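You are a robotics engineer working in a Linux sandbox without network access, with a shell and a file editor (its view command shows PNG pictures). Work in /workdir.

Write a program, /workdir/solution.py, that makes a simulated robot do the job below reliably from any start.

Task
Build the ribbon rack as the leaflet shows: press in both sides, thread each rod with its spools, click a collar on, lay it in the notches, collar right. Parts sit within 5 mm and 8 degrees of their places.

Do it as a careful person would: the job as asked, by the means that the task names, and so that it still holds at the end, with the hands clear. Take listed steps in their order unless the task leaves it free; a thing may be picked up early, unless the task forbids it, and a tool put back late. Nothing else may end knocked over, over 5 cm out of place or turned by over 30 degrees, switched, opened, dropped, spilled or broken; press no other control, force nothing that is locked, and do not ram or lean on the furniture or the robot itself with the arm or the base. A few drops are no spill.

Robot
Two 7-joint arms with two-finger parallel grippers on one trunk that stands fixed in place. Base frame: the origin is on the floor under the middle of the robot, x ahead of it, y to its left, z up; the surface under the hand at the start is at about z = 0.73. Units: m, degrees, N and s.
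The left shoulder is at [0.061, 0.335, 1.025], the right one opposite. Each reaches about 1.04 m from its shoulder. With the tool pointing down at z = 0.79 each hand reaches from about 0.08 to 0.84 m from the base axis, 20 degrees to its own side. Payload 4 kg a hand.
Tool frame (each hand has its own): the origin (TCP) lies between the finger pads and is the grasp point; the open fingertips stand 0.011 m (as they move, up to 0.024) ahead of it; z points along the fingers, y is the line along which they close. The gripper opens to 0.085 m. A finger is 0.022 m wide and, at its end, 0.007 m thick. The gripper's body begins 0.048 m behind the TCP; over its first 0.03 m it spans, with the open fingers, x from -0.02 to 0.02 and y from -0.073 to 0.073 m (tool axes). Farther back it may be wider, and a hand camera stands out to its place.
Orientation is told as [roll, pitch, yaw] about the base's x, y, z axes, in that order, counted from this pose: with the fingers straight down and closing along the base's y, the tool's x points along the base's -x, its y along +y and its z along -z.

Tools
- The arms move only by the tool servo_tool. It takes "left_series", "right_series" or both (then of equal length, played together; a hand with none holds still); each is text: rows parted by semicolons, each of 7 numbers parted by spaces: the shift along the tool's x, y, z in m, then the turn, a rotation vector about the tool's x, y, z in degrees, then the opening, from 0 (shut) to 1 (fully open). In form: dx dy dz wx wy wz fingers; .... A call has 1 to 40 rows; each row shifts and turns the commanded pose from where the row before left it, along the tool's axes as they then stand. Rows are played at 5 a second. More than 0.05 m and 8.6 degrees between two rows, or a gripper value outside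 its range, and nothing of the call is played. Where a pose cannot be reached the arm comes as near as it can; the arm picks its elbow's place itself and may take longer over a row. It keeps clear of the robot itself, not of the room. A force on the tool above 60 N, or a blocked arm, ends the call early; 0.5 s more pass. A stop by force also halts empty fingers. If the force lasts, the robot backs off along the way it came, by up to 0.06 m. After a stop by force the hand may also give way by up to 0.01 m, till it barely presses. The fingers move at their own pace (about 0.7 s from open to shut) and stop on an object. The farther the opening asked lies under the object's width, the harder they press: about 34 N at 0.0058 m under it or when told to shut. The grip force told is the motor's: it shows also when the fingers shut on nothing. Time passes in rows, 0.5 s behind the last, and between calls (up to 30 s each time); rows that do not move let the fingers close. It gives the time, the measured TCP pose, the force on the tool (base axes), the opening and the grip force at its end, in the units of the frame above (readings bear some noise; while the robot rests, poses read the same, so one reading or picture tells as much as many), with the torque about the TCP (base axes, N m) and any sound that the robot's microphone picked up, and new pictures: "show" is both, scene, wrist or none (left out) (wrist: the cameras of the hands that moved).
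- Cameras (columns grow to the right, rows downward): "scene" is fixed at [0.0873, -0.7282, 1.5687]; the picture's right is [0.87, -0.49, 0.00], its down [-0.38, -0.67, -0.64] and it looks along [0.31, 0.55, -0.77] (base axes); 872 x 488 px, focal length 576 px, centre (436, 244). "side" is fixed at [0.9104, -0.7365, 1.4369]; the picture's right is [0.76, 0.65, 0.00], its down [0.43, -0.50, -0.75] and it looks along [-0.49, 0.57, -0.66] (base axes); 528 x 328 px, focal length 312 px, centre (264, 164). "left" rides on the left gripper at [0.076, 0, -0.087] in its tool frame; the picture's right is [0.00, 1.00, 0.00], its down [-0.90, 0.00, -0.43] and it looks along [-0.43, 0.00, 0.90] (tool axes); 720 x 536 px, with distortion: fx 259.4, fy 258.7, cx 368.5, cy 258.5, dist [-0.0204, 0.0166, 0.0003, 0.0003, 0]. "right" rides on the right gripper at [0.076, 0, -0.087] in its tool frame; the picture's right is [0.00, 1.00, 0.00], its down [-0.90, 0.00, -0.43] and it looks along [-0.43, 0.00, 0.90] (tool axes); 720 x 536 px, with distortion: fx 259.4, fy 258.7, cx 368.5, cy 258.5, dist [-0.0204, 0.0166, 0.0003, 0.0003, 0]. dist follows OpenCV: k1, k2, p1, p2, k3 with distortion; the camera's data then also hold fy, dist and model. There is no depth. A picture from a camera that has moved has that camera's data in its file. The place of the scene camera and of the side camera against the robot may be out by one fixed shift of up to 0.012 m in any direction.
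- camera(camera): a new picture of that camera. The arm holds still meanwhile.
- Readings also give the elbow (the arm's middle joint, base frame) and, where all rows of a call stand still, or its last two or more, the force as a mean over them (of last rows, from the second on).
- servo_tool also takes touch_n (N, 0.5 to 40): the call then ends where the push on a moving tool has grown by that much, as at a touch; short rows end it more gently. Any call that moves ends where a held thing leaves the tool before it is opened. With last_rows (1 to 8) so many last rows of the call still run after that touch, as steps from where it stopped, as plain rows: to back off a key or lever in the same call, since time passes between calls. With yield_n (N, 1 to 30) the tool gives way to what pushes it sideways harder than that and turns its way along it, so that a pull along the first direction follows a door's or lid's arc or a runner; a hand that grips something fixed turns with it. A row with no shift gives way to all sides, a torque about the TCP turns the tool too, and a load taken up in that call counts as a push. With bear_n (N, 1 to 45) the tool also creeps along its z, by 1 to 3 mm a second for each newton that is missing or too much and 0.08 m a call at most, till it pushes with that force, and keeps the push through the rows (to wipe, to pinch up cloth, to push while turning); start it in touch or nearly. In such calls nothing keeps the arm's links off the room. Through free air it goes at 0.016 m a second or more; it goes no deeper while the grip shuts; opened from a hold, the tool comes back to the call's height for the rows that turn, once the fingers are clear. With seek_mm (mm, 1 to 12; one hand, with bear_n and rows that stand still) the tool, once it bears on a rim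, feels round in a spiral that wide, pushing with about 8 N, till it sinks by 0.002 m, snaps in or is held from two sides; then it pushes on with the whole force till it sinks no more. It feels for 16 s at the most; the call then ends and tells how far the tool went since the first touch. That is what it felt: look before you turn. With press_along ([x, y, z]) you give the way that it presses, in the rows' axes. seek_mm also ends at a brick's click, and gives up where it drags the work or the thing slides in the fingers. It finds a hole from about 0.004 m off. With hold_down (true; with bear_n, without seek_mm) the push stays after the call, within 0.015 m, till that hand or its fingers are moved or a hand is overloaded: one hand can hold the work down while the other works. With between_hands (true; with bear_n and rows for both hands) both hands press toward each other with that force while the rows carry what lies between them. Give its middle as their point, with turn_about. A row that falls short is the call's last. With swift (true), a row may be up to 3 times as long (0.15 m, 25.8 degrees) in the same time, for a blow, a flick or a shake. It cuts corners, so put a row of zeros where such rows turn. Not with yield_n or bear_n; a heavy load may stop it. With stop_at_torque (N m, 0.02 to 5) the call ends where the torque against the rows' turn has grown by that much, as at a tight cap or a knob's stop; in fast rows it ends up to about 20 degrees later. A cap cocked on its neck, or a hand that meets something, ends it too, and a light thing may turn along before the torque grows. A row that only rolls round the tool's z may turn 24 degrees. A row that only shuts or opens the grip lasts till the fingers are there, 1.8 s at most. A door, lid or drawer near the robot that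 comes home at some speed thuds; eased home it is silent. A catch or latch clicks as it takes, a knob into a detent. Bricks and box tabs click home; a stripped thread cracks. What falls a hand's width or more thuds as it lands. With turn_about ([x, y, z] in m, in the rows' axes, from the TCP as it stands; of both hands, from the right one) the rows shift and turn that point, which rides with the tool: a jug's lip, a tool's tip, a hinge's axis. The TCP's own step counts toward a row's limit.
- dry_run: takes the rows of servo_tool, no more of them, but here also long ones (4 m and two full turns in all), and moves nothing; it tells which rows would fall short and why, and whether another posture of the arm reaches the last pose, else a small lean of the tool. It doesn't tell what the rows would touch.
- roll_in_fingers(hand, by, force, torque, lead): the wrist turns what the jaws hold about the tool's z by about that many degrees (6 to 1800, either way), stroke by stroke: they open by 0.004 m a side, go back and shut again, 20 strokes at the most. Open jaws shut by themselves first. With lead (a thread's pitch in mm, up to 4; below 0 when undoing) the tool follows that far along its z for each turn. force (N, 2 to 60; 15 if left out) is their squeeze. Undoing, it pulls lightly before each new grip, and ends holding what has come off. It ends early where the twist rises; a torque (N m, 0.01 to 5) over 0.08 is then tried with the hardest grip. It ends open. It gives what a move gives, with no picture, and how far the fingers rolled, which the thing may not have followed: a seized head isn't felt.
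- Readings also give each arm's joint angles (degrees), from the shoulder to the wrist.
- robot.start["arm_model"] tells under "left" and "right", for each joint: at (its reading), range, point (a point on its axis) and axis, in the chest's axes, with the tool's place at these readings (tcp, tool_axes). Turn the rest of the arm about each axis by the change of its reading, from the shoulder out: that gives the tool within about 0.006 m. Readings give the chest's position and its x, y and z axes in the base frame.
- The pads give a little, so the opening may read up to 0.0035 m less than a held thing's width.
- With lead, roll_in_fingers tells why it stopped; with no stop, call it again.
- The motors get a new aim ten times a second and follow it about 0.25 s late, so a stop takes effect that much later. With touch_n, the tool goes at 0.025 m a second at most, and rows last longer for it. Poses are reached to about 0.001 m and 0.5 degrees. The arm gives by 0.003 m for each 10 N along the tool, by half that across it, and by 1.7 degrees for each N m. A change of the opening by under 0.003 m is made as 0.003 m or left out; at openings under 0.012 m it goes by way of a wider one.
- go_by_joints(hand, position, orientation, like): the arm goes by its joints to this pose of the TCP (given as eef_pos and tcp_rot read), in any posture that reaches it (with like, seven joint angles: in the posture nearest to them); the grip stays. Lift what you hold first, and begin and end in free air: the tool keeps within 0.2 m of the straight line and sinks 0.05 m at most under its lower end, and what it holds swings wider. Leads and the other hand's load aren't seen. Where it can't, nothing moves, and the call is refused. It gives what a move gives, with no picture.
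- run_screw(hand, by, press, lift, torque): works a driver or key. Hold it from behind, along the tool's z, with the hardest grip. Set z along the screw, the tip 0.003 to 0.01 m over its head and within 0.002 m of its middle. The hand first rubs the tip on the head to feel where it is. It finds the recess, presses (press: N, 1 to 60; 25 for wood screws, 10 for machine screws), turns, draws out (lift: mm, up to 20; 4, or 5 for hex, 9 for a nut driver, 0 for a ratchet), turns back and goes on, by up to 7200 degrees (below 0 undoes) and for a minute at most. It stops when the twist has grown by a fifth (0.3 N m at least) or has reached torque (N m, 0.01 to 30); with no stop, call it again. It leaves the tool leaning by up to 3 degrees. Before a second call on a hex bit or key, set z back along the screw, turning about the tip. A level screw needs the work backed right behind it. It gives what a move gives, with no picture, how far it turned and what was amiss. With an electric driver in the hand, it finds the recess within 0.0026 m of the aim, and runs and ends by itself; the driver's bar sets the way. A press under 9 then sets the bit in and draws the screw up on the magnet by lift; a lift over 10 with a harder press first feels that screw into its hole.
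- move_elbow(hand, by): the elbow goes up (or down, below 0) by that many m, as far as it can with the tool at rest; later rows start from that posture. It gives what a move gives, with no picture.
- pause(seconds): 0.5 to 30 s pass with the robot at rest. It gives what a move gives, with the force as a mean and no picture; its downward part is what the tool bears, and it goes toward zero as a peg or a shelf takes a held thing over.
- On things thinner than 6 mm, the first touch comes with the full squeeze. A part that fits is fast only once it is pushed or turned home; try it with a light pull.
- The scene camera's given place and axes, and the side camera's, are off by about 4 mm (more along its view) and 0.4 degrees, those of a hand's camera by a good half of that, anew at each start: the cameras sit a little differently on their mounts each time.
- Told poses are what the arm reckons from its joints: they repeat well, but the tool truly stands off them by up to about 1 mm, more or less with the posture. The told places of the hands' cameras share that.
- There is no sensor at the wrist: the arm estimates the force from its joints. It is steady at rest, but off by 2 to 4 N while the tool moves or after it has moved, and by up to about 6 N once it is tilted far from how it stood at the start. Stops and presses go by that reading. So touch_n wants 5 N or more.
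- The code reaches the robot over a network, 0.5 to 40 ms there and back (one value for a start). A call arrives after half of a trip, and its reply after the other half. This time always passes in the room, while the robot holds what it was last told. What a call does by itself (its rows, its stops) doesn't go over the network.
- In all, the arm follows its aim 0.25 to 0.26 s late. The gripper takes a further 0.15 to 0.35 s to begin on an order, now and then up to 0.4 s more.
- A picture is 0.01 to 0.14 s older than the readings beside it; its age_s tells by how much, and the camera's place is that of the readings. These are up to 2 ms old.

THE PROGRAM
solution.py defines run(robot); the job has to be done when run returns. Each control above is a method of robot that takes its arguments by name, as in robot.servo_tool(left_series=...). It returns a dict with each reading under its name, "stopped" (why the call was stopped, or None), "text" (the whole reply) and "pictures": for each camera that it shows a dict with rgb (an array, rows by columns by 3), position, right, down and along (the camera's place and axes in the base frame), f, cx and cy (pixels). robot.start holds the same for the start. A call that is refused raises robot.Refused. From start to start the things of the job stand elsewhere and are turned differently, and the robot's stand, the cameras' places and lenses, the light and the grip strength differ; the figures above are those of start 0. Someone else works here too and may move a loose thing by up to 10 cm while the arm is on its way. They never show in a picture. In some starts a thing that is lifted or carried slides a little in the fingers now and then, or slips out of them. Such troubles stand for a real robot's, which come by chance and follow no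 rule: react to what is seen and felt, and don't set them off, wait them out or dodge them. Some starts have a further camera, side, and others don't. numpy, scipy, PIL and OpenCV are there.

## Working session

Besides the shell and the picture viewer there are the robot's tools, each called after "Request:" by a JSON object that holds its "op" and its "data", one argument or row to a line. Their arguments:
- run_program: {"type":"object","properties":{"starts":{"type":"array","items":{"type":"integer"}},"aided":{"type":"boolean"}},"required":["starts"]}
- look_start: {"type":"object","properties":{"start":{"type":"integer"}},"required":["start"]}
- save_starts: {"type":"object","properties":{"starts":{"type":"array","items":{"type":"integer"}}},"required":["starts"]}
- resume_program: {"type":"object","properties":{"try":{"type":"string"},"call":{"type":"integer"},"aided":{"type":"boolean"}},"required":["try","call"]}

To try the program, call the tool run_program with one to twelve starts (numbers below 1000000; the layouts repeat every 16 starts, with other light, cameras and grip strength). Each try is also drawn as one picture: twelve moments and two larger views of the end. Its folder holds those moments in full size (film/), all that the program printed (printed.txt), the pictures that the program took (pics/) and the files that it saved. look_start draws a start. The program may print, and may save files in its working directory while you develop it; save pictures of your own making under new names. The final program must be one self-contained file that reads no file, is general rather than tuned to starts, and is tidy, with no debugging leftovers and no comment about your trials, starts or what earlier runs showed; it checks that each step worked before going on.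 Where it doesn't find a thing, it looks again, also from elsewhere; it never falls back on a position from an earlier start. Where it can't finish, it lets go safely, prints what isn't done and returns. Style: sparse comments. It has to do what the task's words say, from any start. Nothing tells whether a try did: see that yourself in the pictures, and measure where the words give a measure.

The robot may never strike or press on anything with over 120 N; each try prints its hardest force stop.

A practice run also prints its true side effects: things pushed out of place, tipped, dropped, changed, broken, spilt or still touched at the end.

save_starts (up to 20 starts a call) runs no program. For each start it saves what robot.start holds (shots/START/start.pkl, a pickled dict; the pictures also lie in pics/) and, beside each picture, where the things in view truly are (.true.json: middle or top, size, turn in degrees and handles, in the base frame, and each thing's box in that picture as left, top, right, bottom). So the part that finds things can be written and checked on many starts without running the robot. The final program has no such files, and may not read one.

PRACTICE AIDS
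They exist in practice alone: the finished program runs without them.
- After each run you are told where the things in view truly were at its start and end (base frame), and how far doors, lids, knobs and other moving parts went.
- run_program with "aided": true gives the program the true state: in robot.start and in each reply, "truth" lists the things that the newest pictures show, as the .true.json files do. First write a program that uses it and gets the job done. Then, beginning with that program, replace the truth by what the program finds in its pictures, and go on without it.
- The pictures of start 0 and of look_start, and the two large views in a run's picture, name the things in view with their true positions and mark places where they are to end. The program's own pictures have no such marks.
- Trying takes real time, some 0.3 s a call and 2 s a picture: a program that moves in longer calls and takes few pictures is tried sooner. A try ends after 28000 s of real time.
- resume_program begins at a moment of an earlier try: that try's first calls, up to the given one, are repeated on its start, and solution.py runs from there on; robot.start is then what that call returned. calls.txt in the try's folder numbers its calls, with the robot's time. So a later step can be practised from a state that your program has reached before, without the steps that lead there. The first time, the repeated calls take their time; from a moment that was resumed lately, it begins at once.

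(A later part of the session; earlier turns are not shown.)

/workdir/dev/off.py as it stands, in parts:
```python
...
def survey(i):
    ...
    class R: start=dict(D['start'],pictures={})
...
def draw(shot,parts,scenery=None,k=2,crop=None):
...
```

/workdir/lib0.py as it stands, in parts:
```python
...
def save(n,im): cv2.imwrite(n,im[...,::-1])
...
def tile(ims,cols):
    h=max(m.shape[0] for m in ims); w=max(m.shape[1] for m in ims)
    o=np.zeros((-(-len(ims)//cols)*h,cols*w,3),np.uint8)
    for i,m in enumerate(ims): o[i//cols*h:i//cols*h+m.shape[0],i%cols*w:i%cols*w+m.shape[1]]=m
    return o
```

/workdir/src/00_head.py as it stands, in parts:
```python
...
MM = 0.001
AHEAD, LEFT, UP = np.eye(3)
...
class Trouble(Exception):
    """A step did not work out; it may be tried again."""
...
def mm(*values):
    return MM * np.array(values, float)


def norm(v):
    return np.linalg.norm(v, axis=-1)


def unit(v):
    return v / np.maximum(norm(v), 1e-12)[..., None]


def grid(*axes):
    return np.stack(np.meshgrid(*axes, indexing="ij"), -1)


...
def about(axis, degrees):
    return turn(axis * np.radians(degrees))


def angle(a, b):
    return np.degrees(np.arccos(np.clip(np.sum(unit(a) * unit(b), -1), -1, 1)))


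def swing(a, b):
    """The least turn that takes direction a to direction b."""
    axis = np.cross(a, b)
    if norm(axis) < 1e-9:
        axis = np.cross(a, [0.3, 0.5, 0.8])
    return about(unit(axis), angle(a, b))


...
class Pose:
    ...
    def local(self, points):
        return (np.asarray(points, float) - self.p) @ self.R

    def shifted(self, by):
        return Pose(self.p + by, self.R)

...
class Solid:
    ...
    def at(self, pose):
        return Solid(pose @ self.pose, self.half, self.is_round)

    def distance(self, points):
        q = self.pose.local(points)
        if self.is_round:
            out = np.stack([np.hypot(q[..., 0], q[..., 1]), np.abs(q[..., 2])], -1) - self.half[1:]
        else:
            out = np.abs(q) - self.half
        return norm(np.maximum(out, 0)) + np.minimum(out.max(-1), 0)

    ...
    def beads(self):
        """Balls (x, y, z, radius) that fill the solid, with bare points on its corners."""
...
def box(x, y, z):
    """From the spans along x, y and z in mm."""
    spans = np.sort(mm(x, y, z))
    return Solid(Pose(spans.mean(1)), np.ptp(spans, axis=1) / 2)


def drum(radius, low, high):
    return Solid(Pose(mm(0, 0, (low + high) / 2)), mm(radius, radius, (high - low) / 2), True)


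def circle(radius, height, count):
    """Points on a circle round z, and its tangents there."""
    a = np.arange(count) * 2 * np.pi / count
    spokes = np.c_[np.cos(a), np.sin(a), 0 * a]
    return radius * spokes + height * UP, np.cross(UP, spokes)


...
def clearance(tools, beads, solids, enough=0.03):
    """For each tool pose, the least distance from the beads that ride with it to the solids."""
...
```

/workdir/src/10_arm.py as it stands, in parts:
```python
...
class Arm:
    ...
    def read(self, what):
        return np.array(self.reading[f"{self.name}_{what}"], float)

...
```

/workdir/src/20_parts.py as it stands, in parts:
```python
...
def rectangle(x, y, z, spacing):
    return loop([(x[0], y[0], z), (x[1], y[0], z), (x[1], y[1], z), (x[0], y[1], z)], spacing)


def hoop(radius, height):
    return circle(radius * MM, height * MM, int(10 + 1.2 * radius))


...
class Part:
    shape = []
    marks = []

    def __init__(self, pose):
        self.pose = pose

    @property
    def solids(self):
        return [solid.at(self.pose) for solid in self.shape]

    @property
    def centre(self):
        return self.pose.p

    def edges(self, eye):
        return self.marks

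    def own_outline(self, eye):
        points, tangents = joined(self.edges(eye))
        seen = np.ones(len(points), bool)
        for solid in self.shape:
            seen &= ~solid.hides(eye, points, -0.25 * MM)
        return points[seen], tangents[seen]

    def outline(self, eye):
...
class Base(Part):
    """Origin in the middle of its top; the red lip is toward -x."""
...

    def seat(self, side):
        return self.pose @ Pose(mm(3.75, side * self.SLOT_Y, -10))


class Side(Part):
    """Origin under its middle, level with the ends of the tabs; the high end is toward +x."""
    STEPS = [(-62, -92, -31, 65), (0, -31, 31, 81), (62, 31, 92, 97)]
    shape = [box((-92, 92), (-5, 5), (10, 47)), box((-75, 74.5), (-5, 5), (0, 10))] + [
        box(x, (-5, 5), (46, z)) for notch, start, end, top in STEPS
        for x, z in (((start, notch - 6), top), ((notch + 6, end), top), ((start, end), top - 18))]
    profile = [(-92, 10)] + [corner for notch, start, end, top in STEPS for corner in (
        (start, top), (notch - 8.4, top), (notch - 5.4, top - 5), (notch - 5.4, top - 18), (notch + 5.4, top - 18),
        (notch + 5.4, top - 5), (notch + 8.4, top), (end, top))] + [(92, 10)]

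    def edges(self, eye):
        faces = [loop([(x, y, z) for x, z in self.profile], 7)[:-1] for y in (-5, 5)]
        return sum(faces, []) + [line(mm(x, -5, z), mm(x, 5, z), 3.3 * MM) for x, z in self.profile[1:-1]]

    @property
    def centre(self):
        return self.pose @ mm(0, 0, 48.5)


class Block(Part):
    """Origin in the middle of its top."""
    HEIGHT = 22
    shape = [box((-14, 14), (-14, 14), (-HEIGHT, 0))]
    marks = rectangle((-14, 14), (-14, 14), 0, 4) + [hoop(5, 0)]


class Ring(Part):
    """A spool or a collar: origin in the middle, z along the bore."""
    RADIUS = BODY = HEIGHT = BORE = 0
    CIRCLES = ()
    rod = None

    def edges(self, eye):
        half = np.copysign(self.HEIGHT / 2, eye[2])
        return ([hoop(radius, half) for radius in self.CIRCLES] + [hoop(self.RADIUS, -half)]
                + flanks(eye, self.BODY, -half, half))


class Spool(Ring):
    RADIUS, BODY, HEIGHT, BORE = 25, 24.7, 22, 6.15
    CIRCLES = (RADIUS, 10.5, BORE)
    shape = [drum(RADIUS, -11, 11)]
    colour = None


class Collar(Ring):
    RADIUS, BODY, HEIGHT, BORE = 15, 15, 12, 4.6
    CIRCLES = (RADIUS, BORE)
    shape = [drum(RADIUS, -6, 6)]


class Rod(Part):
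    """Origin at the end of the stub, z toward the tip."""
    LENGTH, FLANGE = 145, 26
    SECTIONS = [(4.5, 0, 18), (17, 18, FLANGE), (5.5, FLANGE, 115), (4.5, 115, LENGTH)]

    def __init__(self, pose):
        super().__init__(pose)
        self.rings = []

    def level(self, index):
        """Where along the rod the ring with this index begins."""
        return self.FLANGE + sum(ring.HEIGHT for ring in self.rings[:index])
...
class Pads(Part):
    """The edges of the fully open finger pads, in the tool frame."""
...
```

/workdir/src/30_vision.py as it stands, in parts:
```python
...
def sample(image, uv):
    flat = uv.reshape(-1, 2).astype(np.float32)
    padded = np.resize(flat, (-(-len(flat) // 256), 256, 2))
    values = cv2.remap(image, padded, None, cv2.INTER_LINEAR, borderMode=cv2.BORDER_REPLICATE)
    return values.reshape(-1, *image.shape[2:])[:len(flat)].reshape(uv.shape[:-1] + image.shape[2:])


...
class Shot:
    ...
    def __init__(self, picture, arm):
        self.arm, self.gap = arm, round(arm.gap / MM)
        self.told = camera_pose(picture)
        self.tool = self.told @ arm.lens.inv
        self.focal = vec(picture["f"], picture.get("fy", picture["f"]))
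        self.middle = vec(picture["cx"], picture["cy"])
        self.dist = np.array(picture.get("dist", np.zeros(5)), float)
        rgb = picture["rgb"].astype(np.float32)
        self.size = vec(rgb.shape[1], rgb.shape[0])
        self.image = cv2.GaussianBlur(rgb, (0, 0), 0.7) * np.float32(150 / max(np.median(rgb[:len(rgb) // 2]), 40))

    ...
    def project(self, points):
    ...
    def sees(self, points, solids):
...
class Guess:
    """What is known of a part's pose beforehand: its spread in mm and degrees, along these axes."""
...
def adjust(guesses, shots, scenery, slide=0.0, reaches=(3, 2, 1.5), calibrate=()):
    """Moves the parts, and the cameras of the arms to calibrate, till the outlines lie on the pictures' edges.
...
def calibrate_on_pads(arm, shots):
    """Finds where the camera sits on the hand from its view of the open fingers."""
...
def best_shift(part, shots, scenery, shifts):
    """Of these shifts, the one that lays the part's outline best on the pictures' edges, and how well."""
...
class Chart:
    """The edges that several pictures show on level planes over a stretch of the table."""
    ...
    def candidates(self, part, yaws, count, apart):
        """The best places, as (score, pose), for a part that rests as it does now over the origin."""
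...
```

View /workdir/v/m.png

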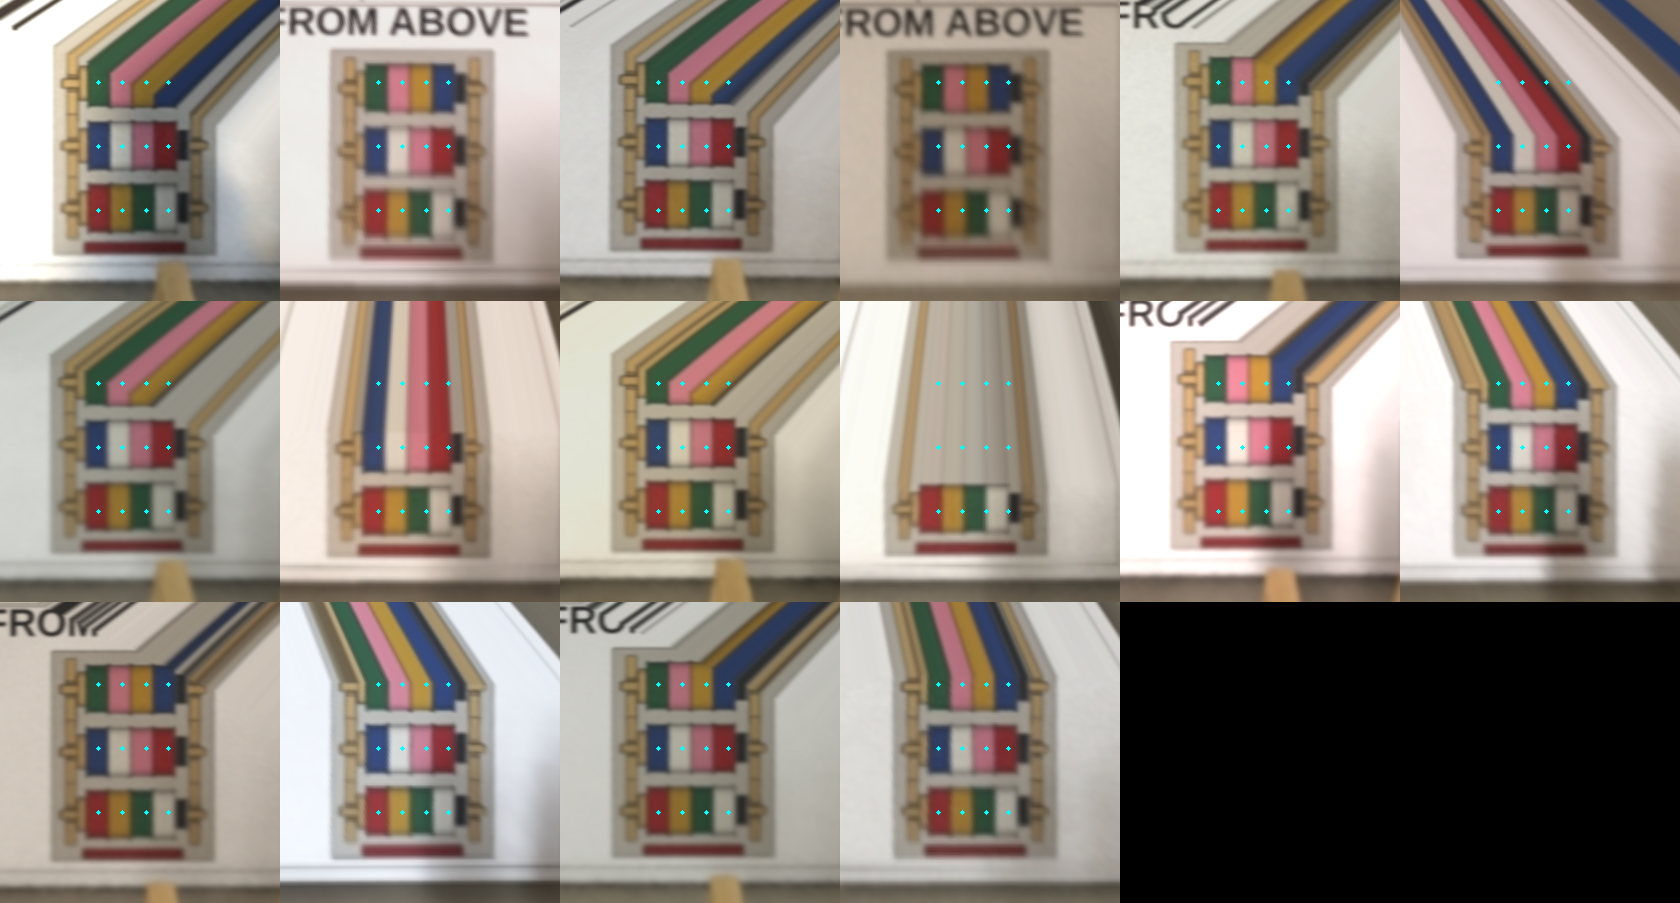

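```bash
cd /workdir && python3 - <<'E'
p='src/20_parts.py'; s=open(p).read()
s=s.replace('''    shape = []
    marks = []

    def __init__(self, pose):
        self.pose = pose

    @property
    def solids(self):
        return [solid.at(self.pose) for solid in self.shape]
''','''    """Its pose is None while its place is not known."""
    shape = []
    marks = []

    def __init__(self, pose=None):
        self.pose = pose

    def __str__(self):
        return type(self).__name__.lower()

    @property
    def solids(self):
        return [solid.at(self.pose) for solid in self.shape] if self.pose else []
''')
s=s.replace('''    def seat(self, side):''','''    rests = [(Pose(mm(0, 0, HEIGHT)), range(-24, 25, 3))]

    def seat(self, side):''').replace('''+ slots

    rests''','''+ slots
    rests''')
s=s.replace('''(end, top))] + [(92, 10)]
''','''(end, top))] + [(92, 10)]
    rests = [(Pose(mm(0, 0, 0)), range(-9, 10, 3))]
''')
s=s.replace('''[hoop(5, 0)]
''','''[hoop(5, 0)]

    @property
    def seat(self):
        return self.pose @ Pose(mm(0, 0, -18))


class Leaflet(Part):
    """Origin in the middle of its lower edge, x to the right, y up the page; the marks are its view from above."""
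    ROWS, CELLS = (97, 66, 35), (108.7, 120.4, 132.1, 143.8)
    shape = [box((-216, 216), (0, 312), (-120, 0))]
    marks = rectangle((85, 166), (9, 125), 0, 4) + sum((rectangle((103, 149.5), (y - 12, y + 12), 0, 4) for y in ROWS), [])
''')
s=s.replace('''    rod = None

    def edges''','''
    @property
    def rests(self):
        return [(Pose(mm(0, 0, self.HEIGHT / 2)), [0]), (Pose(mm(0, 0, self.RADIUS), about(LEFT, 90)), range(0, 180, 10))]

    def skin(self):
        """Points on the faces and round the body, where its colour shows."""
        middle, half = (self.RADIUS + self.CIRCLES[1]) / 2 * MM, self.HEIGHT / 2 * MM
        return np.vstack([circle(r, z, 16)[0] for r, z in ((middle, half), (middle, -half), (self.RADIUS * MM, 0))])

    def edges''')
s=s.replace('''    colour = None
''','''
    def __init__(self, colour):
        super().__init__()
        self.colour = colour

    def __str__(self):
        return f"{self.colour} spool"
''')
s=s.replace('''    shape = [drum(RADIUS, -6, 6)]
''','''    shape = [drum(RADIUS, -6, 6)]
    colour = "black"
''')
s=s.replace('''    def __init__(self, pose):
        super().__init__(pose)
        self.rings = []''','''    def __init__(self, pose=None):
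        super().__init__(pose)
        self.rings = []''')
open(p,'w').write(s)
E
cat > src/40_scene.py <<'E'


# ---------------------------------------------------------------- what lies where

HUES = {"blue": (0.37, 0.54, 1), "gold": (1, 0.88, 0.45), "green": (0.55, 1, 0.87), "pink": (1, 0.71, 0.92),
        "red": (1, 0.38, 0.45), "white": (0.83, 0.89, 1)}
MAT = mm(-210, -500, 0), mm(260, 500, 170)
FIXTURES = [box((-200, 900), (-1200, 1200), (-60, 0)), box((-76, 84), (-192, -107), (0, 14)),
            box((-200, 300), (480, 900), (0, 55)), box((300, 900), (-300, 900), (0, 260))]


def name_colour(rgb):
    """From a colour given relative to the mat's."""
    name = min(HUES, key=lambda hue: norm(rgb / rgb.max() - HUES[hue]))
    if name == "white" and rgb.max() < 1:
        return "black" if rgb.max() < 0.75 else None
    return name if norm(rgb / rgb.max() - HUES[name]) < 0.22 else None


class Scene:
    def __init__(self):
        self.kit = self.leaflet = None
        self.base, self.blocks = Base(), []
        self.sides, self.rods = [Side() for _ in range(2)], [Rod() for _ in range(3)]
        self.rings = [Collar() for _ in range(3)]
        self.rows = []

    @property
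    def parts(self):
        return [part for part in [self.base] + self.blocks + self.sides + self.rods + self.rings if part.pose]

    @property
    def missing(self):
        return [part for part in [self.base] + self.sides + self.rods + self.rings if not part.pose]

    def solids(self, *but):
        return [solid for part in self.parts if part not in but for solid in part.solids]

    def obstacles(self, *but):
        return self.solids(*but) + self.leaflet.solids + [solid.at(self.kit) for solid in FIXTURES]

    def anchor(self, shots):
        """Finds the base, and by it the mat with its blocks and leaflet."""
        rest, yaws = self.base.rests[0]
        score, pose = Chart(shots, (0.25, -0.45), (0.95, 0.35)).candidates(Base(rest.shifted(0.738 * UP)), yaws, 1, 0)[0]
        if score < 0.42:
            raise Trouble("the base is not in sight")
        self.base.pose = pose
        adjust([Guess(self.base, 5, (0.2, 0.2, 2))], shots, [], 6 * MM)
        self.lay_out()

    def lay_out(self):
        ahead = unit(self.base.pose.R[:, 0] * [1, 1, 0])
        self.kit = Pose(self.base.pose.p - Base.HEIGHT * MM * UP, swing(AHEAD, ahead))
        self.blocks = [Block(self.kit @ Pose(mm(x, 135, Block.HEIGHT))) for x in (-106, -6, 94)]
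        self.leaflet = Leaflet(self.kit @ Pose(mm(155, 0, 0), about(LEFT, -60) @ about(UP, -90)))

    def calibrate(self, shots, arms):
        """Fits the cameras' mounts and all that is found to one another."""
        guesses = [Guess(part, 3, 2 if isinstance(part, Rod) else 0.7) for part in self.parts]
        guesses += [Guess(Pads(shot.tool), 0.2, 0.2, shots=[shot]) for shot in shots if shot.gap >= 85]
        adjust(guesses, shots, self.parts, 0, (3, 3, 2, 1.5), arms)

    def balanced(self, shot):
        """The picture's colours relative to the mat's."""
        if shot.balanced is None:
            patches = grid(np.arange(-180, 150, 10), np.r_[-420:-200:10, 100:420:10], [0]).reshape(-1, 3)
            colours, seen = shot.colours(self.kit @ (patches * MM))
            shot.balanced = shot.image / (np.median(colours[seen], axis=0) if seen.sum() > 20 else np.float32(150))
        return shot.balanced

    def colour_at(self, points, shots, solids):
        colours = [sample(self.balanced(shot), shot.project(points))[shot.sees(points, solids)] for shot in shots]
        return name_colour(np.median(np.vstack(colours), axis=0)) if sum(map(len, colours)) > 3 else None

    def read_leaflet(self, shot):
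        """The rows' colours, back row first and each from flange to collar."""
        page = self.leaflet.pose
        slides = grid(np.arange(-12, 13), np.arange(-12, 13), [0]).reshape(-1, 3) * MM @ page.R.T
        score, slide = best_shift(self.leaflet, [shot], [], slides)
        cell = grid([-1.5, 0, 1.5], [-5, 0, 5], [0]).reshape(-1, 3)
        rows = [[self.colour_at(page @ mm(*(cell + [x, y, 0])) + slide, [shot], self.solids()) for x in Leaflet.CELLS]
                for y in Leaflet.ROWS]
        if score < 0.3 or any(colour not in HUES for row in rows for colour in row):
            raise Trouble("the leaflet cannot be read")
        self.rows = rows
        self.rings += [Spool(colour) for row in rows for colour in row]

    def fit(self, part, shots, shift, spin, slide=0.0):
        """Refines the part's pose if the pictures bear it out. Returns how well they do, or None if it is out of view."""
        before = part.pose
        support, count = (a[0] for a in adjust([Guess(part, shift, spin)], shots, self.parts, slide))
        if isinstance(part, Ring) and self.colour_at(part.pose @ part.skin(), shots, self.solids()) != part.colour:
            support = 0.0
        if support < part.SURE or count < 25:
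            part.pose = before
        return support if count >= 25 else None

    def overlaps(self, part):
        balls = np.vstack([solid.beads() for solid in part.solids])
        return clearance([Pose(np.zeros(3))], balls[balls[:, 3] > 0], self.solids(part) + self.leaflet.solids)[0] < -5 * MM

    def search(self, shots):
        """Looks for the missing parts all over the mat."""
        corners = self.kit @ grid(*np.transpose(MAT)).reshape(-1, 3)
        chart = Chart(shots, corners.min(0), corners.max(0))
        self.search_rests(chart, [part for part in self.missing if not isinstance(part, (Rod, Collar))], 0)
        self.search_rods(shots)
        self.search_rests(chart, [part for part in self.missing if isinstance(part, Collar)], 0)

    def search_rests(self, chart, parts, attitude):
        for kind in dict.fromkeys(map(type, parts)):
            wanted = [part for part in parts if type(part) is kind]
            rest, yaws = wanted[0].rests[attitude]
            wanted[0].pose = rest.shifted(self.kit.p[2] * UP)
            places = chart.candidates(wanted[0], yaws, 22 if issubclass(kind, Ring) else 4, 22 * MM)
            wanted[0].pose = None
            for score, pose in places:
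                for part in [part for part in wanted if not part.pose and score > 0.25]:
                    part.pose = pose
                    if isinstance(part, Ring) and self.colour_at(pose @ part.skin(), chart.shots, self.solids()) != part.colour:
                        part.pose = None
                    elif self.overlaps(part) or (self.fit(part, chart.shots, 2, 2, 3 * MM) or 0) < part.SURE:
                        part.pose = None
                    else:
                        break

    def wood(self, shot):
        """How much each pixel looks like bare wood."""
        red, green, blue = np.log(np.maximum(self.balanced(shot), 0.05)).transpose(2, 0, 1)
        warm, ruddy = red - blue, red - green
        return np.float32(np.clip((warm - 0.08) / 0.1, 0, 1) * np.clip((0.12 + 0.3 * warm - ruddy) / 0.05, 0, 1)
                          * np.clip((ruddy + 0.05) / 0.04, 0, 1))

    def wood_cloud(self, shots):
        """Points of space that look like wood from all sides and belong to no known part."""
        points = self.kit @ grid(*(np.arange(a + 3 * MM, b, 3.5 * MM) for a, b in zip(*MAT))).reshape(-1, 3)
        hits, views = np.zeros((2, len(points)))
        for shot in shots:
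            uv = shot.project(points)
            seen = sample(shot.unhidden, uv)
            hits, views = hits + seen * sample(self.wood(shot), uv), views + seen
            points, hits, views = (a[views - hits < 1.7] for a in (points, hits, views))
        points = points[(views > 2.5) & (hits > 0.72 * views)]
        for solid in self.solids() + self.leaflet.solids + [FIXTURES[1].at(self.kit)]:
            points = points[solid.distance(points) > 3 * MM]
        return points

    def search_rods(self, shots):
        wanted = [rod for rod in self.rods if not rod.pose and not rod.rings]
        cloud = self.wood_cloud(shots) if wanted else []
        for _ in range(8):
            if not wanted or len(cloud) < 40:
                return
            rod, (middle, axis) = wanted[0], longest_run(cloud)
            fits = []
            for way in (axis, -axis):
                rod.pose = Pose(middle - way * Rod.LENGTH / 2 * MM, swing(UP, way))
                rod.pose = rod.pose.shifted(best_shift(rod, shots, self.parts, np.arange(-45, 46)[:, None] * MM * way)[1])
                fits.append((self.fit(rod, shots, 4, 4, 3 * MM) or 0, rod.pose))
            support, rod.pose = max(fits, key=lambda fit: fit[0])
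            for solid in rod.solids:
                cloud = cloud[solid.distance(cloud) > 5 * MM]
            if support < rod.SURE or self.overlaps(rod):
                rod.pose = None
            else:
                wanted.pop(0)


def longest_run(cloud):
    """Middle and direction of the thin straight stretch, as long as a rod, that the cloud fills best."""
    random = np.random.default_rng(0)
    cloud = cloud[random.permutation(len(cloud))[:5000]]
    best = (-1, cloud[0], UP)
    for a, b in cloud[random.integers(len(cloud), size=(6000, 2))]:
        if 0.05 < norm(b - a) < 0.14:
            axis = unit(b - a)
            along = (cloud - a) @ axis
            off = np.sqrt(np.maximum(np.sum((cloud - a) ** 2, 1) - along ** 2, 0))
            core, halo = (np.histogram(along[near], np.arange(-0.15, 0.151, 0.005))[0] for near in (off < 4 * MM, abs(off - 0.016) < 3 * MM))
            runs = np.convolve(np.minimum(core, 4) / (1 + (halo / 25) ** 2), np.ones(28), "valid")
            if runs.max() > best[0]:
                best = (runs.max(), a + axis * (0.005 * np.flatnonzero(runs == runs.max()).mean() - 0.08), axis)
    _, middle, axis = best
    near = cloud[(norm(np.cross(cloud - middle, axis)) < 7 * MM) & (norm(cloud - middle) < 0.07)]
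    if len(near) < 10:
        return middle, axis
    axis = np.linalg.svd(near - near.mean(0), full_matrices=False)[2][0]
    return near.mean(0) + axis * ((middle - near.mean(0)) @ axis), axis
E
python3 - <<'E'
p='/workdir/src/30_vision.py'; s=open(p).read()
s=s.replace("""        self.image = cv2""","""        self.balanced = None
        self.image = cv2""")
open(p,'w').write(s)
p='/workdir/src/20_parts.py'; s=open(p).read()
s=s.replace("""    shape = []
    marks = []
""","""    SURE = 0.45
    shape = []
    marks = []
""")
open(p,'w').write(s)
p='/workdir/src/40_scene.py'; s=open(p).read()
s=s.replace("about(LEFT, -60) @ about(UP, -90)","about(LEFT, -60) @ about(UP, -90)")
open(p,'w').write(s)
E
cat > /tmp/a.py <<'E'
exec(open('/workdir/dev/off.py').read())
ims=[]
for i in map(int,sys.argv[1:]):
    t0=time.time()
    A,S,T,b=survey(i)
    for a in A.values(): calibrate_on_pads(a,[s for s in S if s.arm is a])
    W=Scene(); W.anchor(S[:1]); W.calibrate(S,list(A.values())); W.lay_out()
    for s in S[:5]:
        try: W.read_leaflet(s); break
        except Trouble as e: pass
    if not W.rows: W.rings+=[Spool(c) for c in list(HUES)*2]
    t1=time.time(); W.search(S); t2=time.time(); W.calibrate(S,list(A.values()))
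    sup=adjust([Guess(p,1,1) for p in W.parts],S,W.parts,reaches=(1.5,))[0]
    e=[min(norm(p.centre-t['centre']) for t in T if 'rod' in t['name'])*1e3 for p in W.rods if p.pose]
    by={}
    for p,s in zip(W.parts,sup): by.setdefault(type(p).__name__,[]).append(s)
    print(i,''.join(c[0] for r in W.rows for c in r),'missing',[str(p) for p in W.missing],'rod err',np.array(e),{k[:4]:'%.2f'%min(v) for k,v in by.items()},'blk',np.array([W.kit.local(k.pose.p) for k in W.blocks]).mean(0)*1e3,'t %.0f %.0f %.0f'%(t1-t0,t2-t1,time.time()-t2))
    ims.append(draw(S[1],W.parts,k=2,crop=(b+[0,.15,.03],250)))
save('/workdir/v/m%s.png'%sys.argv[1],tile(ims,4))
E
(python3 /tmp/a.py 0 1 2 3 4 5 6 7 & python3 /tmp/a.py 8 9 10 11 12 13 14 15; wait) 2>&1 | sed 's/array//g'
```

```text
8 gpgbbwprrggw missing ['rod', 'rod', 'rod'] rod err [] {'Base': '0.91', 'Bloc': '0.17', 'Side': '0.66', 'Coll': '0.66', 'Spoo': '0.71'} blk [ -7.31 135.66  22.66] t 2 11 15
9 gpgbbwprrggw missing ['rod', 'rod', 'rod'] rod err [] {'Base': '0.95', 'Bloc': '0.26', 'Side': '0.65', 'Coll': '0.55', 'Spoo': '0.69'} blk [ -6.85 134.76  24.78] t 2 10 7
10 gpgbbwprrggw missing ['rod', 'rod', 'rod'] rod err [] {'Base': '0.93', 'Bloc': '0.28', 'Side': '0.68', 'Coll': '0.73', 'Spoo': '0.69'} blk [ -5.06 134.78  25.78] t 5 10 5
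11 gpgbbwprrggw missing ['rod', 'rod', 'rod', 'red spool'] rod err [] {'Base': '0.97', 'Bloc': '0.25', 'Side': '0.68', 'Coll': '0.69', 'Spoo': '0.71'} blk [ -6.41 134.7   23.36] t 5 10 5
12 gpgbbwprrggw missing ['rod', 'rod', 'rod'] rod err [] {'Base': '0.92', 'Bloc': '0.22', 'Side': '0.68', 'Coll': '0.81', 'Spoo': '0.64'} blk [ -6.34 134.78  22.57] t 2 12 6
13 gpgbbwprrggw missing ['rod', 'rod', 'rod', 'pink spool'] rod err [] {'Base': '0.97', 'Bloc': '0.19', 'Side': '0.73', 'Coll': '0.66', 'Spoo': '0.75'} blk [ -6.96 135.31  21.89] t 1 12 4
14 gpgbbwprrggw missing ['rod', 'rod', 'rod'] rod err [] {'Base': '0.91', 'Bloc': '0.22', 'Side': '0.64', 'Coll': '0.70', 'Spoo': '0.65'} blk [ -6.66 134.8   22.3 ] t 2 11 7
15 gpgbbwprrggw missing ['rod', 'rod', 'rod'] rod err [] {'Base': '0.96', 'Bloc': '0.24', 'Side': '0.66', 'Coll': '0.67', 'Spoo': '0.65'} blk [ -6.25 134.86  24.03] t 2 11 4
0 gpgbbwprrggw missing ['rod', 'rod'] rod err [1.23] {'Base': '0.94', 'Bloc': '0.22', 'Side': '0.64', 'Rod': '0.75', 'Coll': '0.71', 'Spoo': '0.67'} blk [ -6.92 134.75  23.42] t 2 11 16
1 gpgbbwprrggw missing ['rod', 'rod', 'rod'] rod err [] {'Base': '0.97', 'Bloc': '0.23', 'Side': '0.66', 'Coll': '0.75', 'Spoo': '0.67'} blk [ -7.04 135.13  23.6 ] t 2 11 10
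2 gpgbbwprrggw missing ['rod', 'rod', 'rod'] rod err [] {'Base': '0.96', 'Bloc': '0.23', 'Side': '0.64', 'Coll': '0.55', 'Spoo': '0.53'} blk [ -6.04 135.05  22.72] t 1 11 12
3 gpgbbwprrggw missing ['rod', 'rod', 'rod'] rod err [] {'Base': '0.88', 'Bloc': '0.27', 'Side': '0.62', 'Coll': '0.74', 'Spoo': '0.64'} blk [ -5.76 134.8   24.76] t 2 11 5
4 gpgbbwprrggw missing ['rod', 'rod', 'rod'] rod err [] {'Base': '0.95', 'Bloc': '0.20', 'Side': '0.60', 'Coll': '0.64', 'Spoo': '0.65'} blk [ -6.74 135.06  23.45] t 2 12 4
5  missing ['rod', 'rod', 'rod'] rod err [] {'Base': '0.97', 'Bloc': '0.22', 'Side': '0.67', 'Coll': '0.80', 'Spoo': '0.75'} blk [ -6.23 135.2   22.09] t 2 11 9
6 gpgbbwprrggw missing ['rod', 'rod', 'rod'] rod err [] {'Base': '0.87', 'Bloc': '0.22', 'Side': '0.58', 'Coll': '0.64', 'Spoo': '0.65'} blk [ -6.98 134.69  23.57] t 1 12 8
7 gpgbbwprrggw missing ['rod', 'rod', 'rod'] rod err [] {'Base': '0.97', 'Bloc': '0.17', 'Side': '0.67', 'Coll': '0.81', 'Spoo': '0.68'} blk [ -6.01 135.4   24.64] t 1 10 2
```

```bash
cd /workdir && cat > /tmp/a.py <<'E'
exec(open('/workdir/dev/off.py').read())
ims=[]
for i in (2,4,9,14):
    A,S,T,b=survey(i)
    for a in A.values(): calibrate_on_pads(a,[s for s in S if s.arm is a])
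    W=Scene(); W.anchor(S[:1]); W.rings+=[Spool(c) for c in list(HUES)*2]
    R=W.rods; W.rods=[]; W.search(S)
    c=W.kit.local(W.wood_cloud(S))*1e3; print(i,len(c))
    im=np.zeros((700,1000,3),np.uint8)
    for p in c[np.argsort(c[:,2])]:
        col=cv2.applyColorMap(np.uint8([[p[2]*1.5]]),cv2.COLORMAP_JET)[0,0][::-1].tolist()
        cv2.circle(im,(int(500-p[1]),int(270-p[0])),1,col,-1); cv2.circle(im,(int(500-p[1]),int(690-p[2])),1,col,-1)
    ims.append(im)
save('/workdir/v/m.png',tile(ims,2))
E
python3 /tmp/a.py
```

```text
2 55438
4 83667
9 84512
14 59922
```

View /workdir/v/m.png

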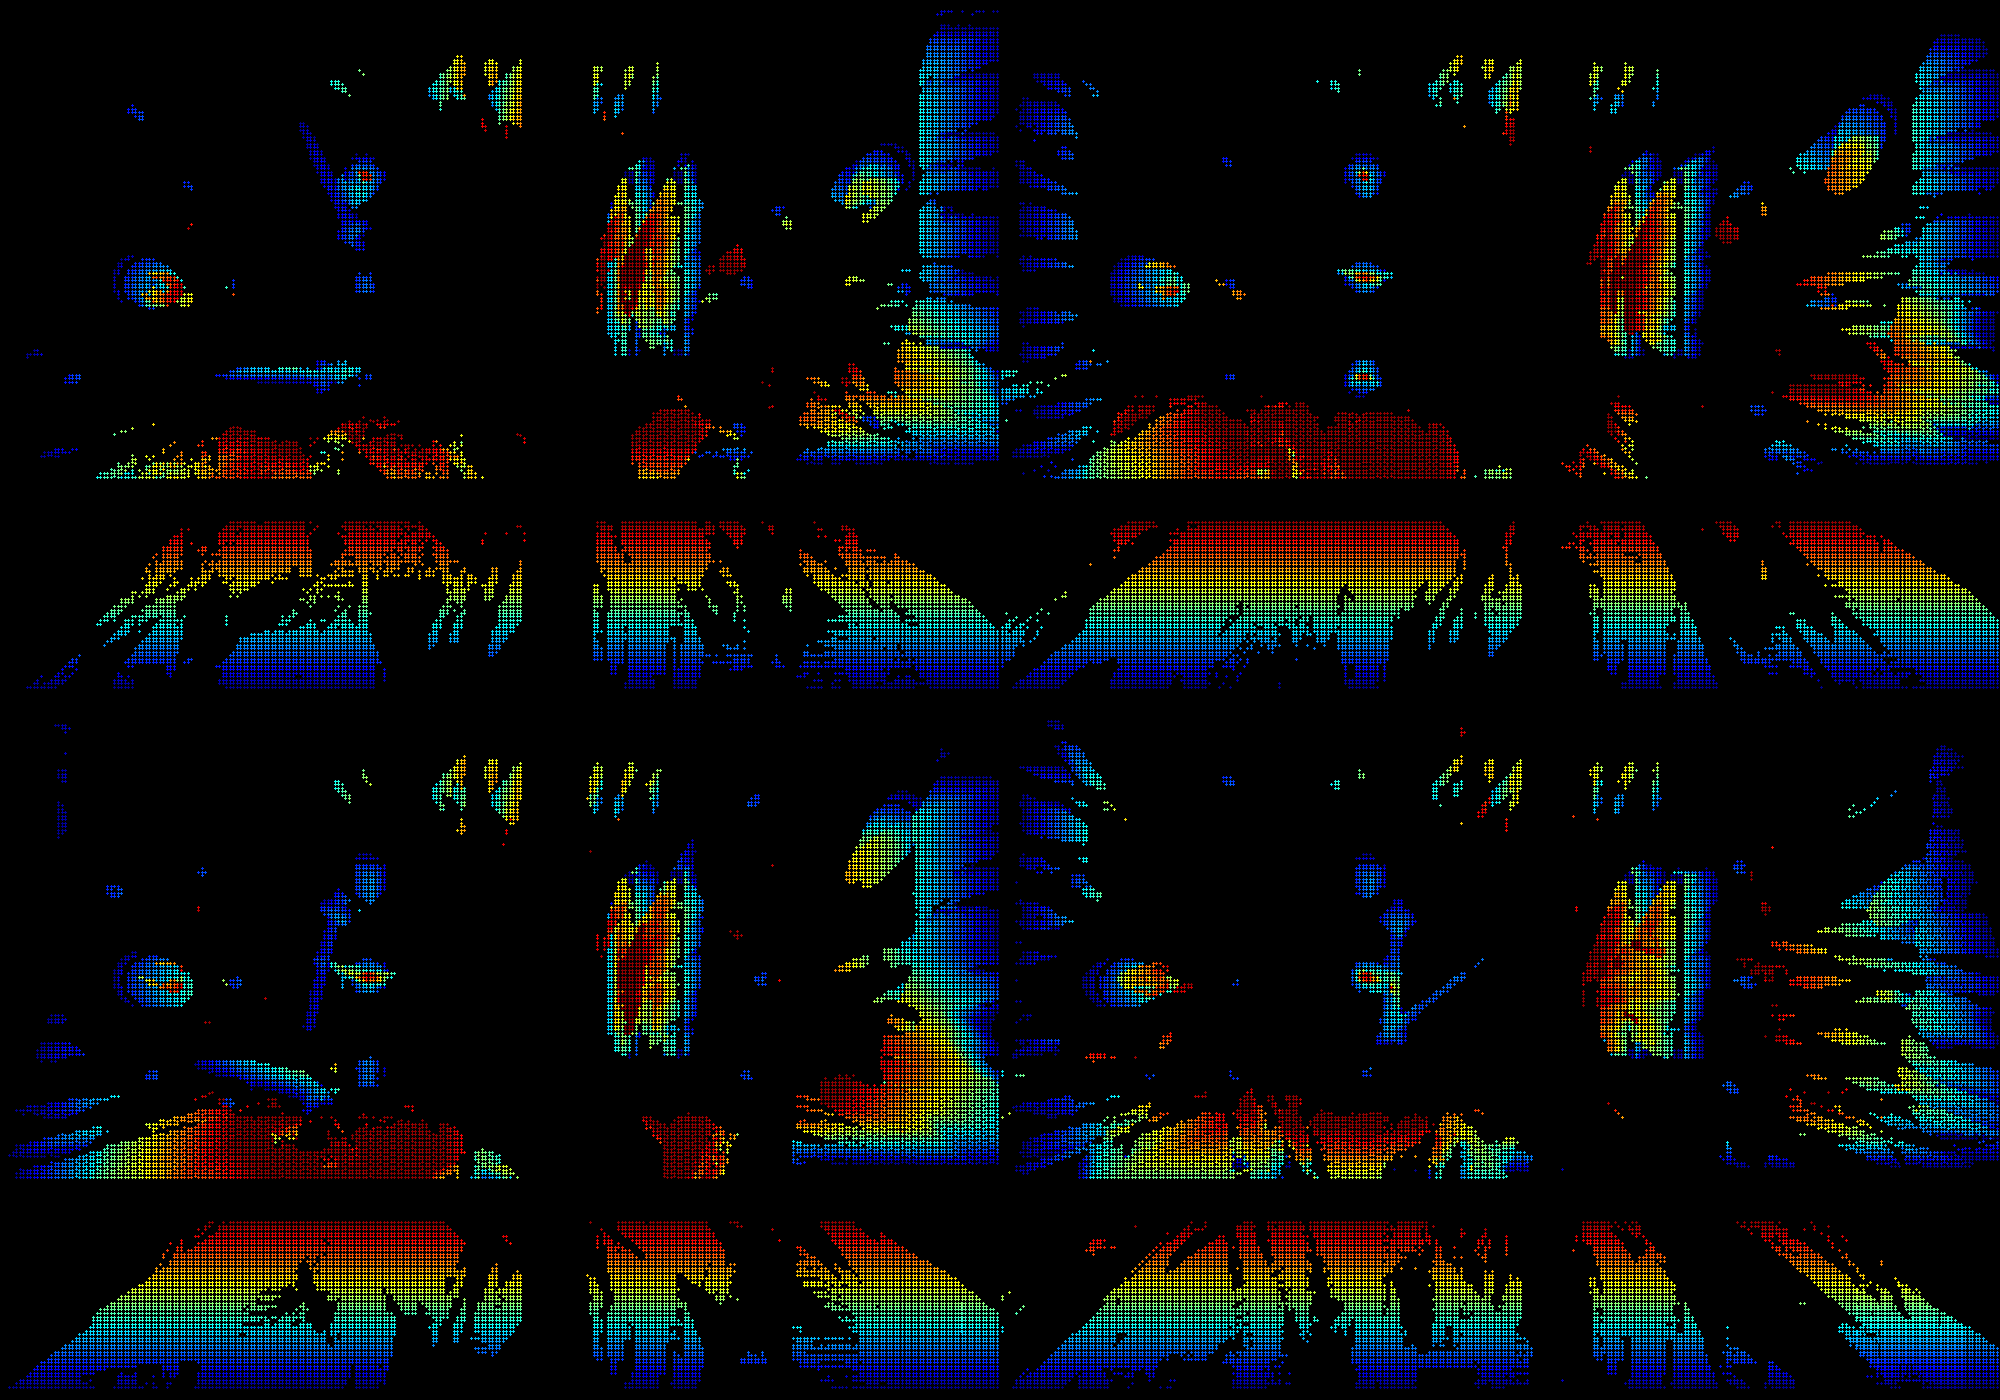

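```bash
cd /workdir && python3 - <<'E'
p='/workdir/src/40_scene.py'; s=open(p).read()
s=s.replace('''        """Points of space that look like wood from all sides and belong to no known part."""''','''        """Points of space that look like slim wood from all sides and belong to no known part."""''')
s=s.replace('''            uv = shot.project(points)
            seen = sample(shot.unhidden, uv)
            hits, views = hits + seen * sample(self.wood(shot), uv), views + seen
''','''            uv, wood = shot.project(points), self.wood(shot)
            broad = cv2.dilate(np.float32(cv2.blur(np.float32(wood > 0.1), (31, 31)) > 0.72), np.ones((21, 21)))
            seen = sample(shot.unhidden * (1 - broad * (wood > 0.1)), uv)
            hits, views = hits + seen * sample(wood, uv), views + seen
''')
open(p,'w').write(s)
E
cat > /tmp/a.py <<'E'
exec(open('/workdir/dev/off.py').read())
ims=[]
for i in map(int,sys.argv[1:]):
    t0=time.time()
    A,S,T,b=survey(i)
    for a in A.values(): calibrate_on_pads(a,[s for s in S if s.arm is a])
    W=Scene(); W.anchor(S[:1]); W.calibrate(S,list(A.values())); W.lay_out()
    W.rings+=[Spool(c) for c in list(HUES)*2]
    t1=time.time(); W.search(S); t2=time.time(); W.calibrate(S,list(A.values()))
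    sup=adjust([Guess(p,1,1) for p in W.parts],S,W.parts,reaches=(1.5,))[0]
    e=[min(norm(p.centre-t['centre']) for t in T if 'rod' in t['name'])*1e3 for p in W.rods if p.pose]
    by={}
    for p,s in zip(W.parts,sup): by.setdefault(type(p).__name__,[]).append(s)
    print(i,'missing',[str(p) for p in W.missing],'rod err',np.array(e),{k[:4]:'%.2f'%min(v) for k,v in by.items()},'blk',np.array([W.kit.local(k.pose.p) for k in W.blocks]).mean(0)*1e3,'t %.0f %.0f %.0f'%(t1-t0,t2-t1,time.time()-t2))
    ims.append(draw(S[1],W.parts,k=2,crop=(b+[0,.15,.03],250)))
save('/workdir/v/m%s.png'%sys.argv[1],tile(ims,4))
E
export OMP_NUM_THREADS=1 OPENBLAS_NUM_THREADS=1; (python3 /tmp/a.py 0 1 2 3 4 5 6 7 & python3 /tmp/a.py 8 9 10 11 12 13 14 15; wait) 2>&1 | sed 's/array//g'
```

```text
8 missing ['rod', 'rod'] rod err [1.61] {'Base': '0.92', 'Bloc': '0.18', 'Side': '0.67', 'Rod': '0.74', 'Coll': '0.66', 'Spoo': '0.71'} blk [ -7.29 135.68  22.81] t 1 10 3
9 missing ['rod'] rod err [1.34 2.26] {'Base': '0.95', 'Bloc': '0.26', 'Side': '0.65', 'Rod': '0.66', 'Coll': '0.59', 'Spoo': '0.69'} blk [ -6.88 134.79  24.79] t 1 10 3
10 missing ['rod', 'rod'] rod err [0.8] {'Base': '0.93', 'Bloc': '0.27', 'Side': '0.68', 'Rod': '0.65', 'Coll': '0.72', 'Spoo': '0.69'} blk [ -5.06 134.85  25.55] t 1 9 3
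11 missing ['rod', 'rod', 'rod', 'red spool'] rod err [] {'Base': '0.97', 'Bloc': '0.25', 'Side': '0.68', 'Coll': '0.69', 'Spoo': '0.71'} blk [ -6.41 134.7   23.36] t 1 9 3
12 missing ['rod', 'rod'] rod err [2.05] {'Base': '0.92', 'Bloc': '0.21', 'Side': '0.68', 'Rod': '0.64', 'Coll': '0.81', 'Spoo': '0.64'} blk [ -6.38 134.8   22.56] t 1 9 3
13 missing ['rod', 'rod', 'pink spool'] rod err [1.73] {'Base': '0.97', 'Bloc': '0.19', 'Side': '0.73', 'Rod': '0.73', 'Coll': '0.68', 'Spoo': '0.75'} blk [ -6.92 135.29  21.92] t 1 9 3
14 missing ['rod'] rod err [1.28 0.37] {'Base': '0.92', 'Bloc': '0.25', 'Side': '0.64', 'Rod': '0.67', 'Coll': '0.69', 'Spoo': '0.64'} blk [ -6.71 135.39  23.46] t 1 9 3
15 missing ['rod'] rod err [1.67 2.43] {'Base': '0.96', 'Bloc': '0.23', 'Side': '0.65', 'Rod': '0.63', 'Coll': '0.73', 'Spoo': '0.66'} blk [ -6.23 134.86  24.  ] t 1 9 3
0 missing ['rod', 'rod'] rod err [1.22] {'Base': '0.94', 'Bloc': '0.22', 'Side': '0.64', 'Rod': '0.75', 'Coll': '0.70', 'Spoo': '0.67'} blk [ -6.92 134.76  23.44] t 1 9 3
1 missing ['rod', 'rod', 'rod'] rod err [] {'Base': '0.97', 'Bloc': '0.23', 'Side': '0.66', 'Coll': '0.75', 'Spoo': '0.67'} blk [ -7.04 135.13  23.6 ] t 1 9 3
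2 missing ['rod'] rod err [14.22  1.65] {'Base': '0.97', 'Bloc': '0.22', 'Side': '0.61', 'Rod': '0.51', 'Coll': '0.70', 'Spoo': '0.67'} blk [ -6.09 134.92  22.85] t 1 10 3
3 missing [] rod err [  1.3    0.76 355.97] {'Base': '0.88', 'Bloc': '0.26', 'Side': '0.62', 'Rod': '0.47', 'Coll': '0.73', 'Spoo': '0.65'} blk [ -5.78 134.78  24.71] t 1 10 3
4 missing ['rod', 'rod', 'rod'] rod err [] {'Base': '0.95', 'Bloc': '0.20', 'Side': '0.60', 'Coll': '0.64', 'Spoo': '0.65'} blk [ -6.74 135.06  23.45] t 1 9 3
5 missing ['rod'] rod err [  2.35 253.81] {'Base': '0.98', 'Bloc': '0.22', 'Side': '0.67', 'Rod': '0.62', 'Coll': '0.80', 'Spoo': '0.74'} blk [ -6.26 135.15  22.12] t 1 9 3
6 missing ['rod'] rod err [0.83 1.35] {'Base': '0.93', 'Bloc': '0.23', 'Side': '0.58', 'Rod': '0.65', 'Coll': '0.70', 'Spoo': '0.65'} blk [ -6.96 134.65  23.56] t 1 10 3
7 missing ['rod', 'rod'] rod err [1.41] {'Base': '0.97', 'Bloc': '0.18', 'Side': '0.67', 'Rod': '0.67', 'Coll': '0.81', 'Spoo': '0.69'} blk [ -6.   135.39  24.64] t 1 9 3
```

```bash
cd /workdir && python3 - <<'E'
p='/workdir/src/40_scene.py'; s=open(p).read()
s=s.replace('''        return clearance([Pose(np.zeros(3))], balls[balls[:, 3] > 0], self.solids(part) + self.leaflet.solids)[0] < -5 * MM
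''','''        balls = balls[balls[:, 3] > 0]
        return clearance([Pose(np.zeros(3))], balls, self.obstacles(part, *self.blocks)[:-3])[0] < -5 * MM
''')
s=s.replace('''        wanted = [rod for rod in self.rods if not rod.pose and not rod.rings]
        cloud = self.wood_cloud(shots) if wanted else []
''','''        wanted = [rod for rod in self.rods if not rod.pose and not rod.rings]
        for block in self.blocks:
            if wanted and not self.rod_in(block):
                wanted[0].pose = block.seat
                if (self.fit(wanted[0], shots, 1.5, 1.5) or 0) < Rod.SURE:
                    wanted[0].pose = None
                else:
                    wanted.pop(0)
        cloud = self.wood_cloud(shots) if wanted else []
''')
s=s.replace('''    def anchor(self''','''    def rod_in(self, block):
        for rod in self.rods:
            if rod.pose and norm(rod.pose.p - block.seat.p) < 5 * MM and angle(rod.pose.axis, UP) < 6:
                return rod

    def anchor(self''')
open(p,'w').write(s)
p='/workdir/src/20_parts.py'; s=open(p).read()
s=s.replace("    LENGTH, FLANGE = 145, 26\n","    SURE = 0.55\n    LENGTH, FLANGE = 145, 26\n")
open(p,'w').write(s)
s=open('/tmp/a.py').read()
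s=s.replace("'t %.0f","[(W.kit.local(p.centre)*1e3).round() for p,x in zip([p for p in W.rods if p.pose],e) if x>5],[(t['name'],(W.kit.local(t['centre'])*1e3).round()) for t in T if min(norm(p.centre-t['centre']) for p in W.parts)>.006],'t %.0f")
open('/tmp/a.py','w').write(s)
E
export OMP_NUM_THREADS=1 OPENBLAS_NUM_THREADS=1; (python3 /tmp/a.py 0 1 2 3 4 5 6 7 & python3 /tmp/a.py 8 9 10 11 12 13 14 15; wait) 2>&1 | sed 's/array//g' | sed "s/'Base.*'Side': '....'//"
```

```text
0 missing ['rod', 'rod'] rod err [1.22] {, 'Rod': '0.75', 'Coll': '0.70', 'Spoo': '0.67'} blk [ -6.92 134.76  23.44] [] [('spool rod', ([-68., 132.,  72.])), ('spool rod', ([ -8., 135.,  77.]))] t 1 9 3
1 missing ['rod'] rod err [1.44 1.31] {, 'Rod': '0.68', 'Coll': '0.81', 'Spoo': '0.67'} blk [ -6.02 134.99  22.7 ] [] [('spool rod', ([161., 145.,  58.]))] t 1 9 3
2 missing ['rod'] rod err [1.23 1.63] {, 'Rod': '0.64', 'Coll': '0.55', 'Spoo': '0.54'} blk [ -6.14 134.93  22.06] [] [('spool rod', ([-103.,  228.,   25.]))] t 1 10 3
3 missing [] rod err [1.35 1.33 0.8 ] {, 'Rod': '0.63', 'Coll': '0.76', 'Spoo': '0.64'} blk [ -5.97 134.96  23.16] [] [] t 1 8 3
4 missing [] rod err [1.36 1.36 1.1 ] {, 'Rod': '0.60', 'Coll': '0.74', 'Spoo': '0.65'} blk [ -6. 135.  22.] [] [] t 1 6 3
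5 missing [] rod err [1.43 1.43 2.37] {, 'Rod': '0.64', 'Coll': '0.84', 'Spoo': '0.74'} blk [ -5.94 135.04  21.59] [] [] t 1 7 3
6 missing [] rod err [2.06 0.85 1.32] {, 'Rod': '0.62', 'Coll': '0.74', 'Spoo': '0.65'} blk [ -6.25 134.85  22.73] [] [] t 1 10 3
7 missing [] rod err [1.41 0.43 1.36] {, 'Rod': '0.59', 'Coll': '0.84', 'Spoo': '0.68'} blk [ -5.96 134.97  22.3 ] [] [] t 1 7 3
8 missing [] rod err [1.77 1.99 1.66] {, 'Rod': '0.66', 'Coll': '0.77', 'Spoo': '0.72'} blk [ -6.22 134.98  21.94] [] [] t 1 7 3
9 missing [] rod err [2.06 1.36 2.26] {, 'Rod': '0.65', 'Coll': '0.66', 'Spoo': '0.69'} blk [ -6.03 134.73  23.4 ] [] [] t 1 8 3
10 missing [] rod err [1.68 1.76 0.76] {, 'Rod': '0.63', 'Coll': '0.79', 'Spoo': '0.69'} blk [ -6.17 134.98  22.29] [] [] t 1 7 4
11 missing ['rod', 'red spool'] rod err [2.02 1.42] {, 'Rod': '0.69', 'Coll': '0.70', 'Spoo': '0.71'} blk [ -5.8  134.98  21.77] [] [('red ribbon spool', ([136., 443.,  10.])), ('spool rod', ([ 62., 139.,  72.]))] t 1 9 3
12 missing [] rod err [2.46 2.28 2.1 ] {, 'Rod': '0.65', 'Coll': '0.81', 'Spoo': '0.65'} blk [ -6.13 135.08  21.51] [] [] t 1 8 4
13 missing ['pink spool'] rod err [2.26 1.83 1.74] {, 'Rod': '0.69', 'Coll': '0.78', 'Spoo': '0.75'} blk [ -6.05 135.    21.93] [] [('pink ribbon spool', ([-112.,  447.,    9.]))] t 1 9 3
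14 missing [] rod err [1.17 1.19 0.32] {, 'Rod': '0.68', 'Coll': '0.76', 'Spoo': '0.65'} blk [ -6.43 135.1   22.3 ] [] [] t 1 8 3
15 missing [] rod err [3.32 1.69 2.41] {, 'Rod': '0.61', 'Coll': '0.73', 'Spoo': '0.67'} blk [ -5.95 134.93  22.91] [] [] t 1 8 4
```

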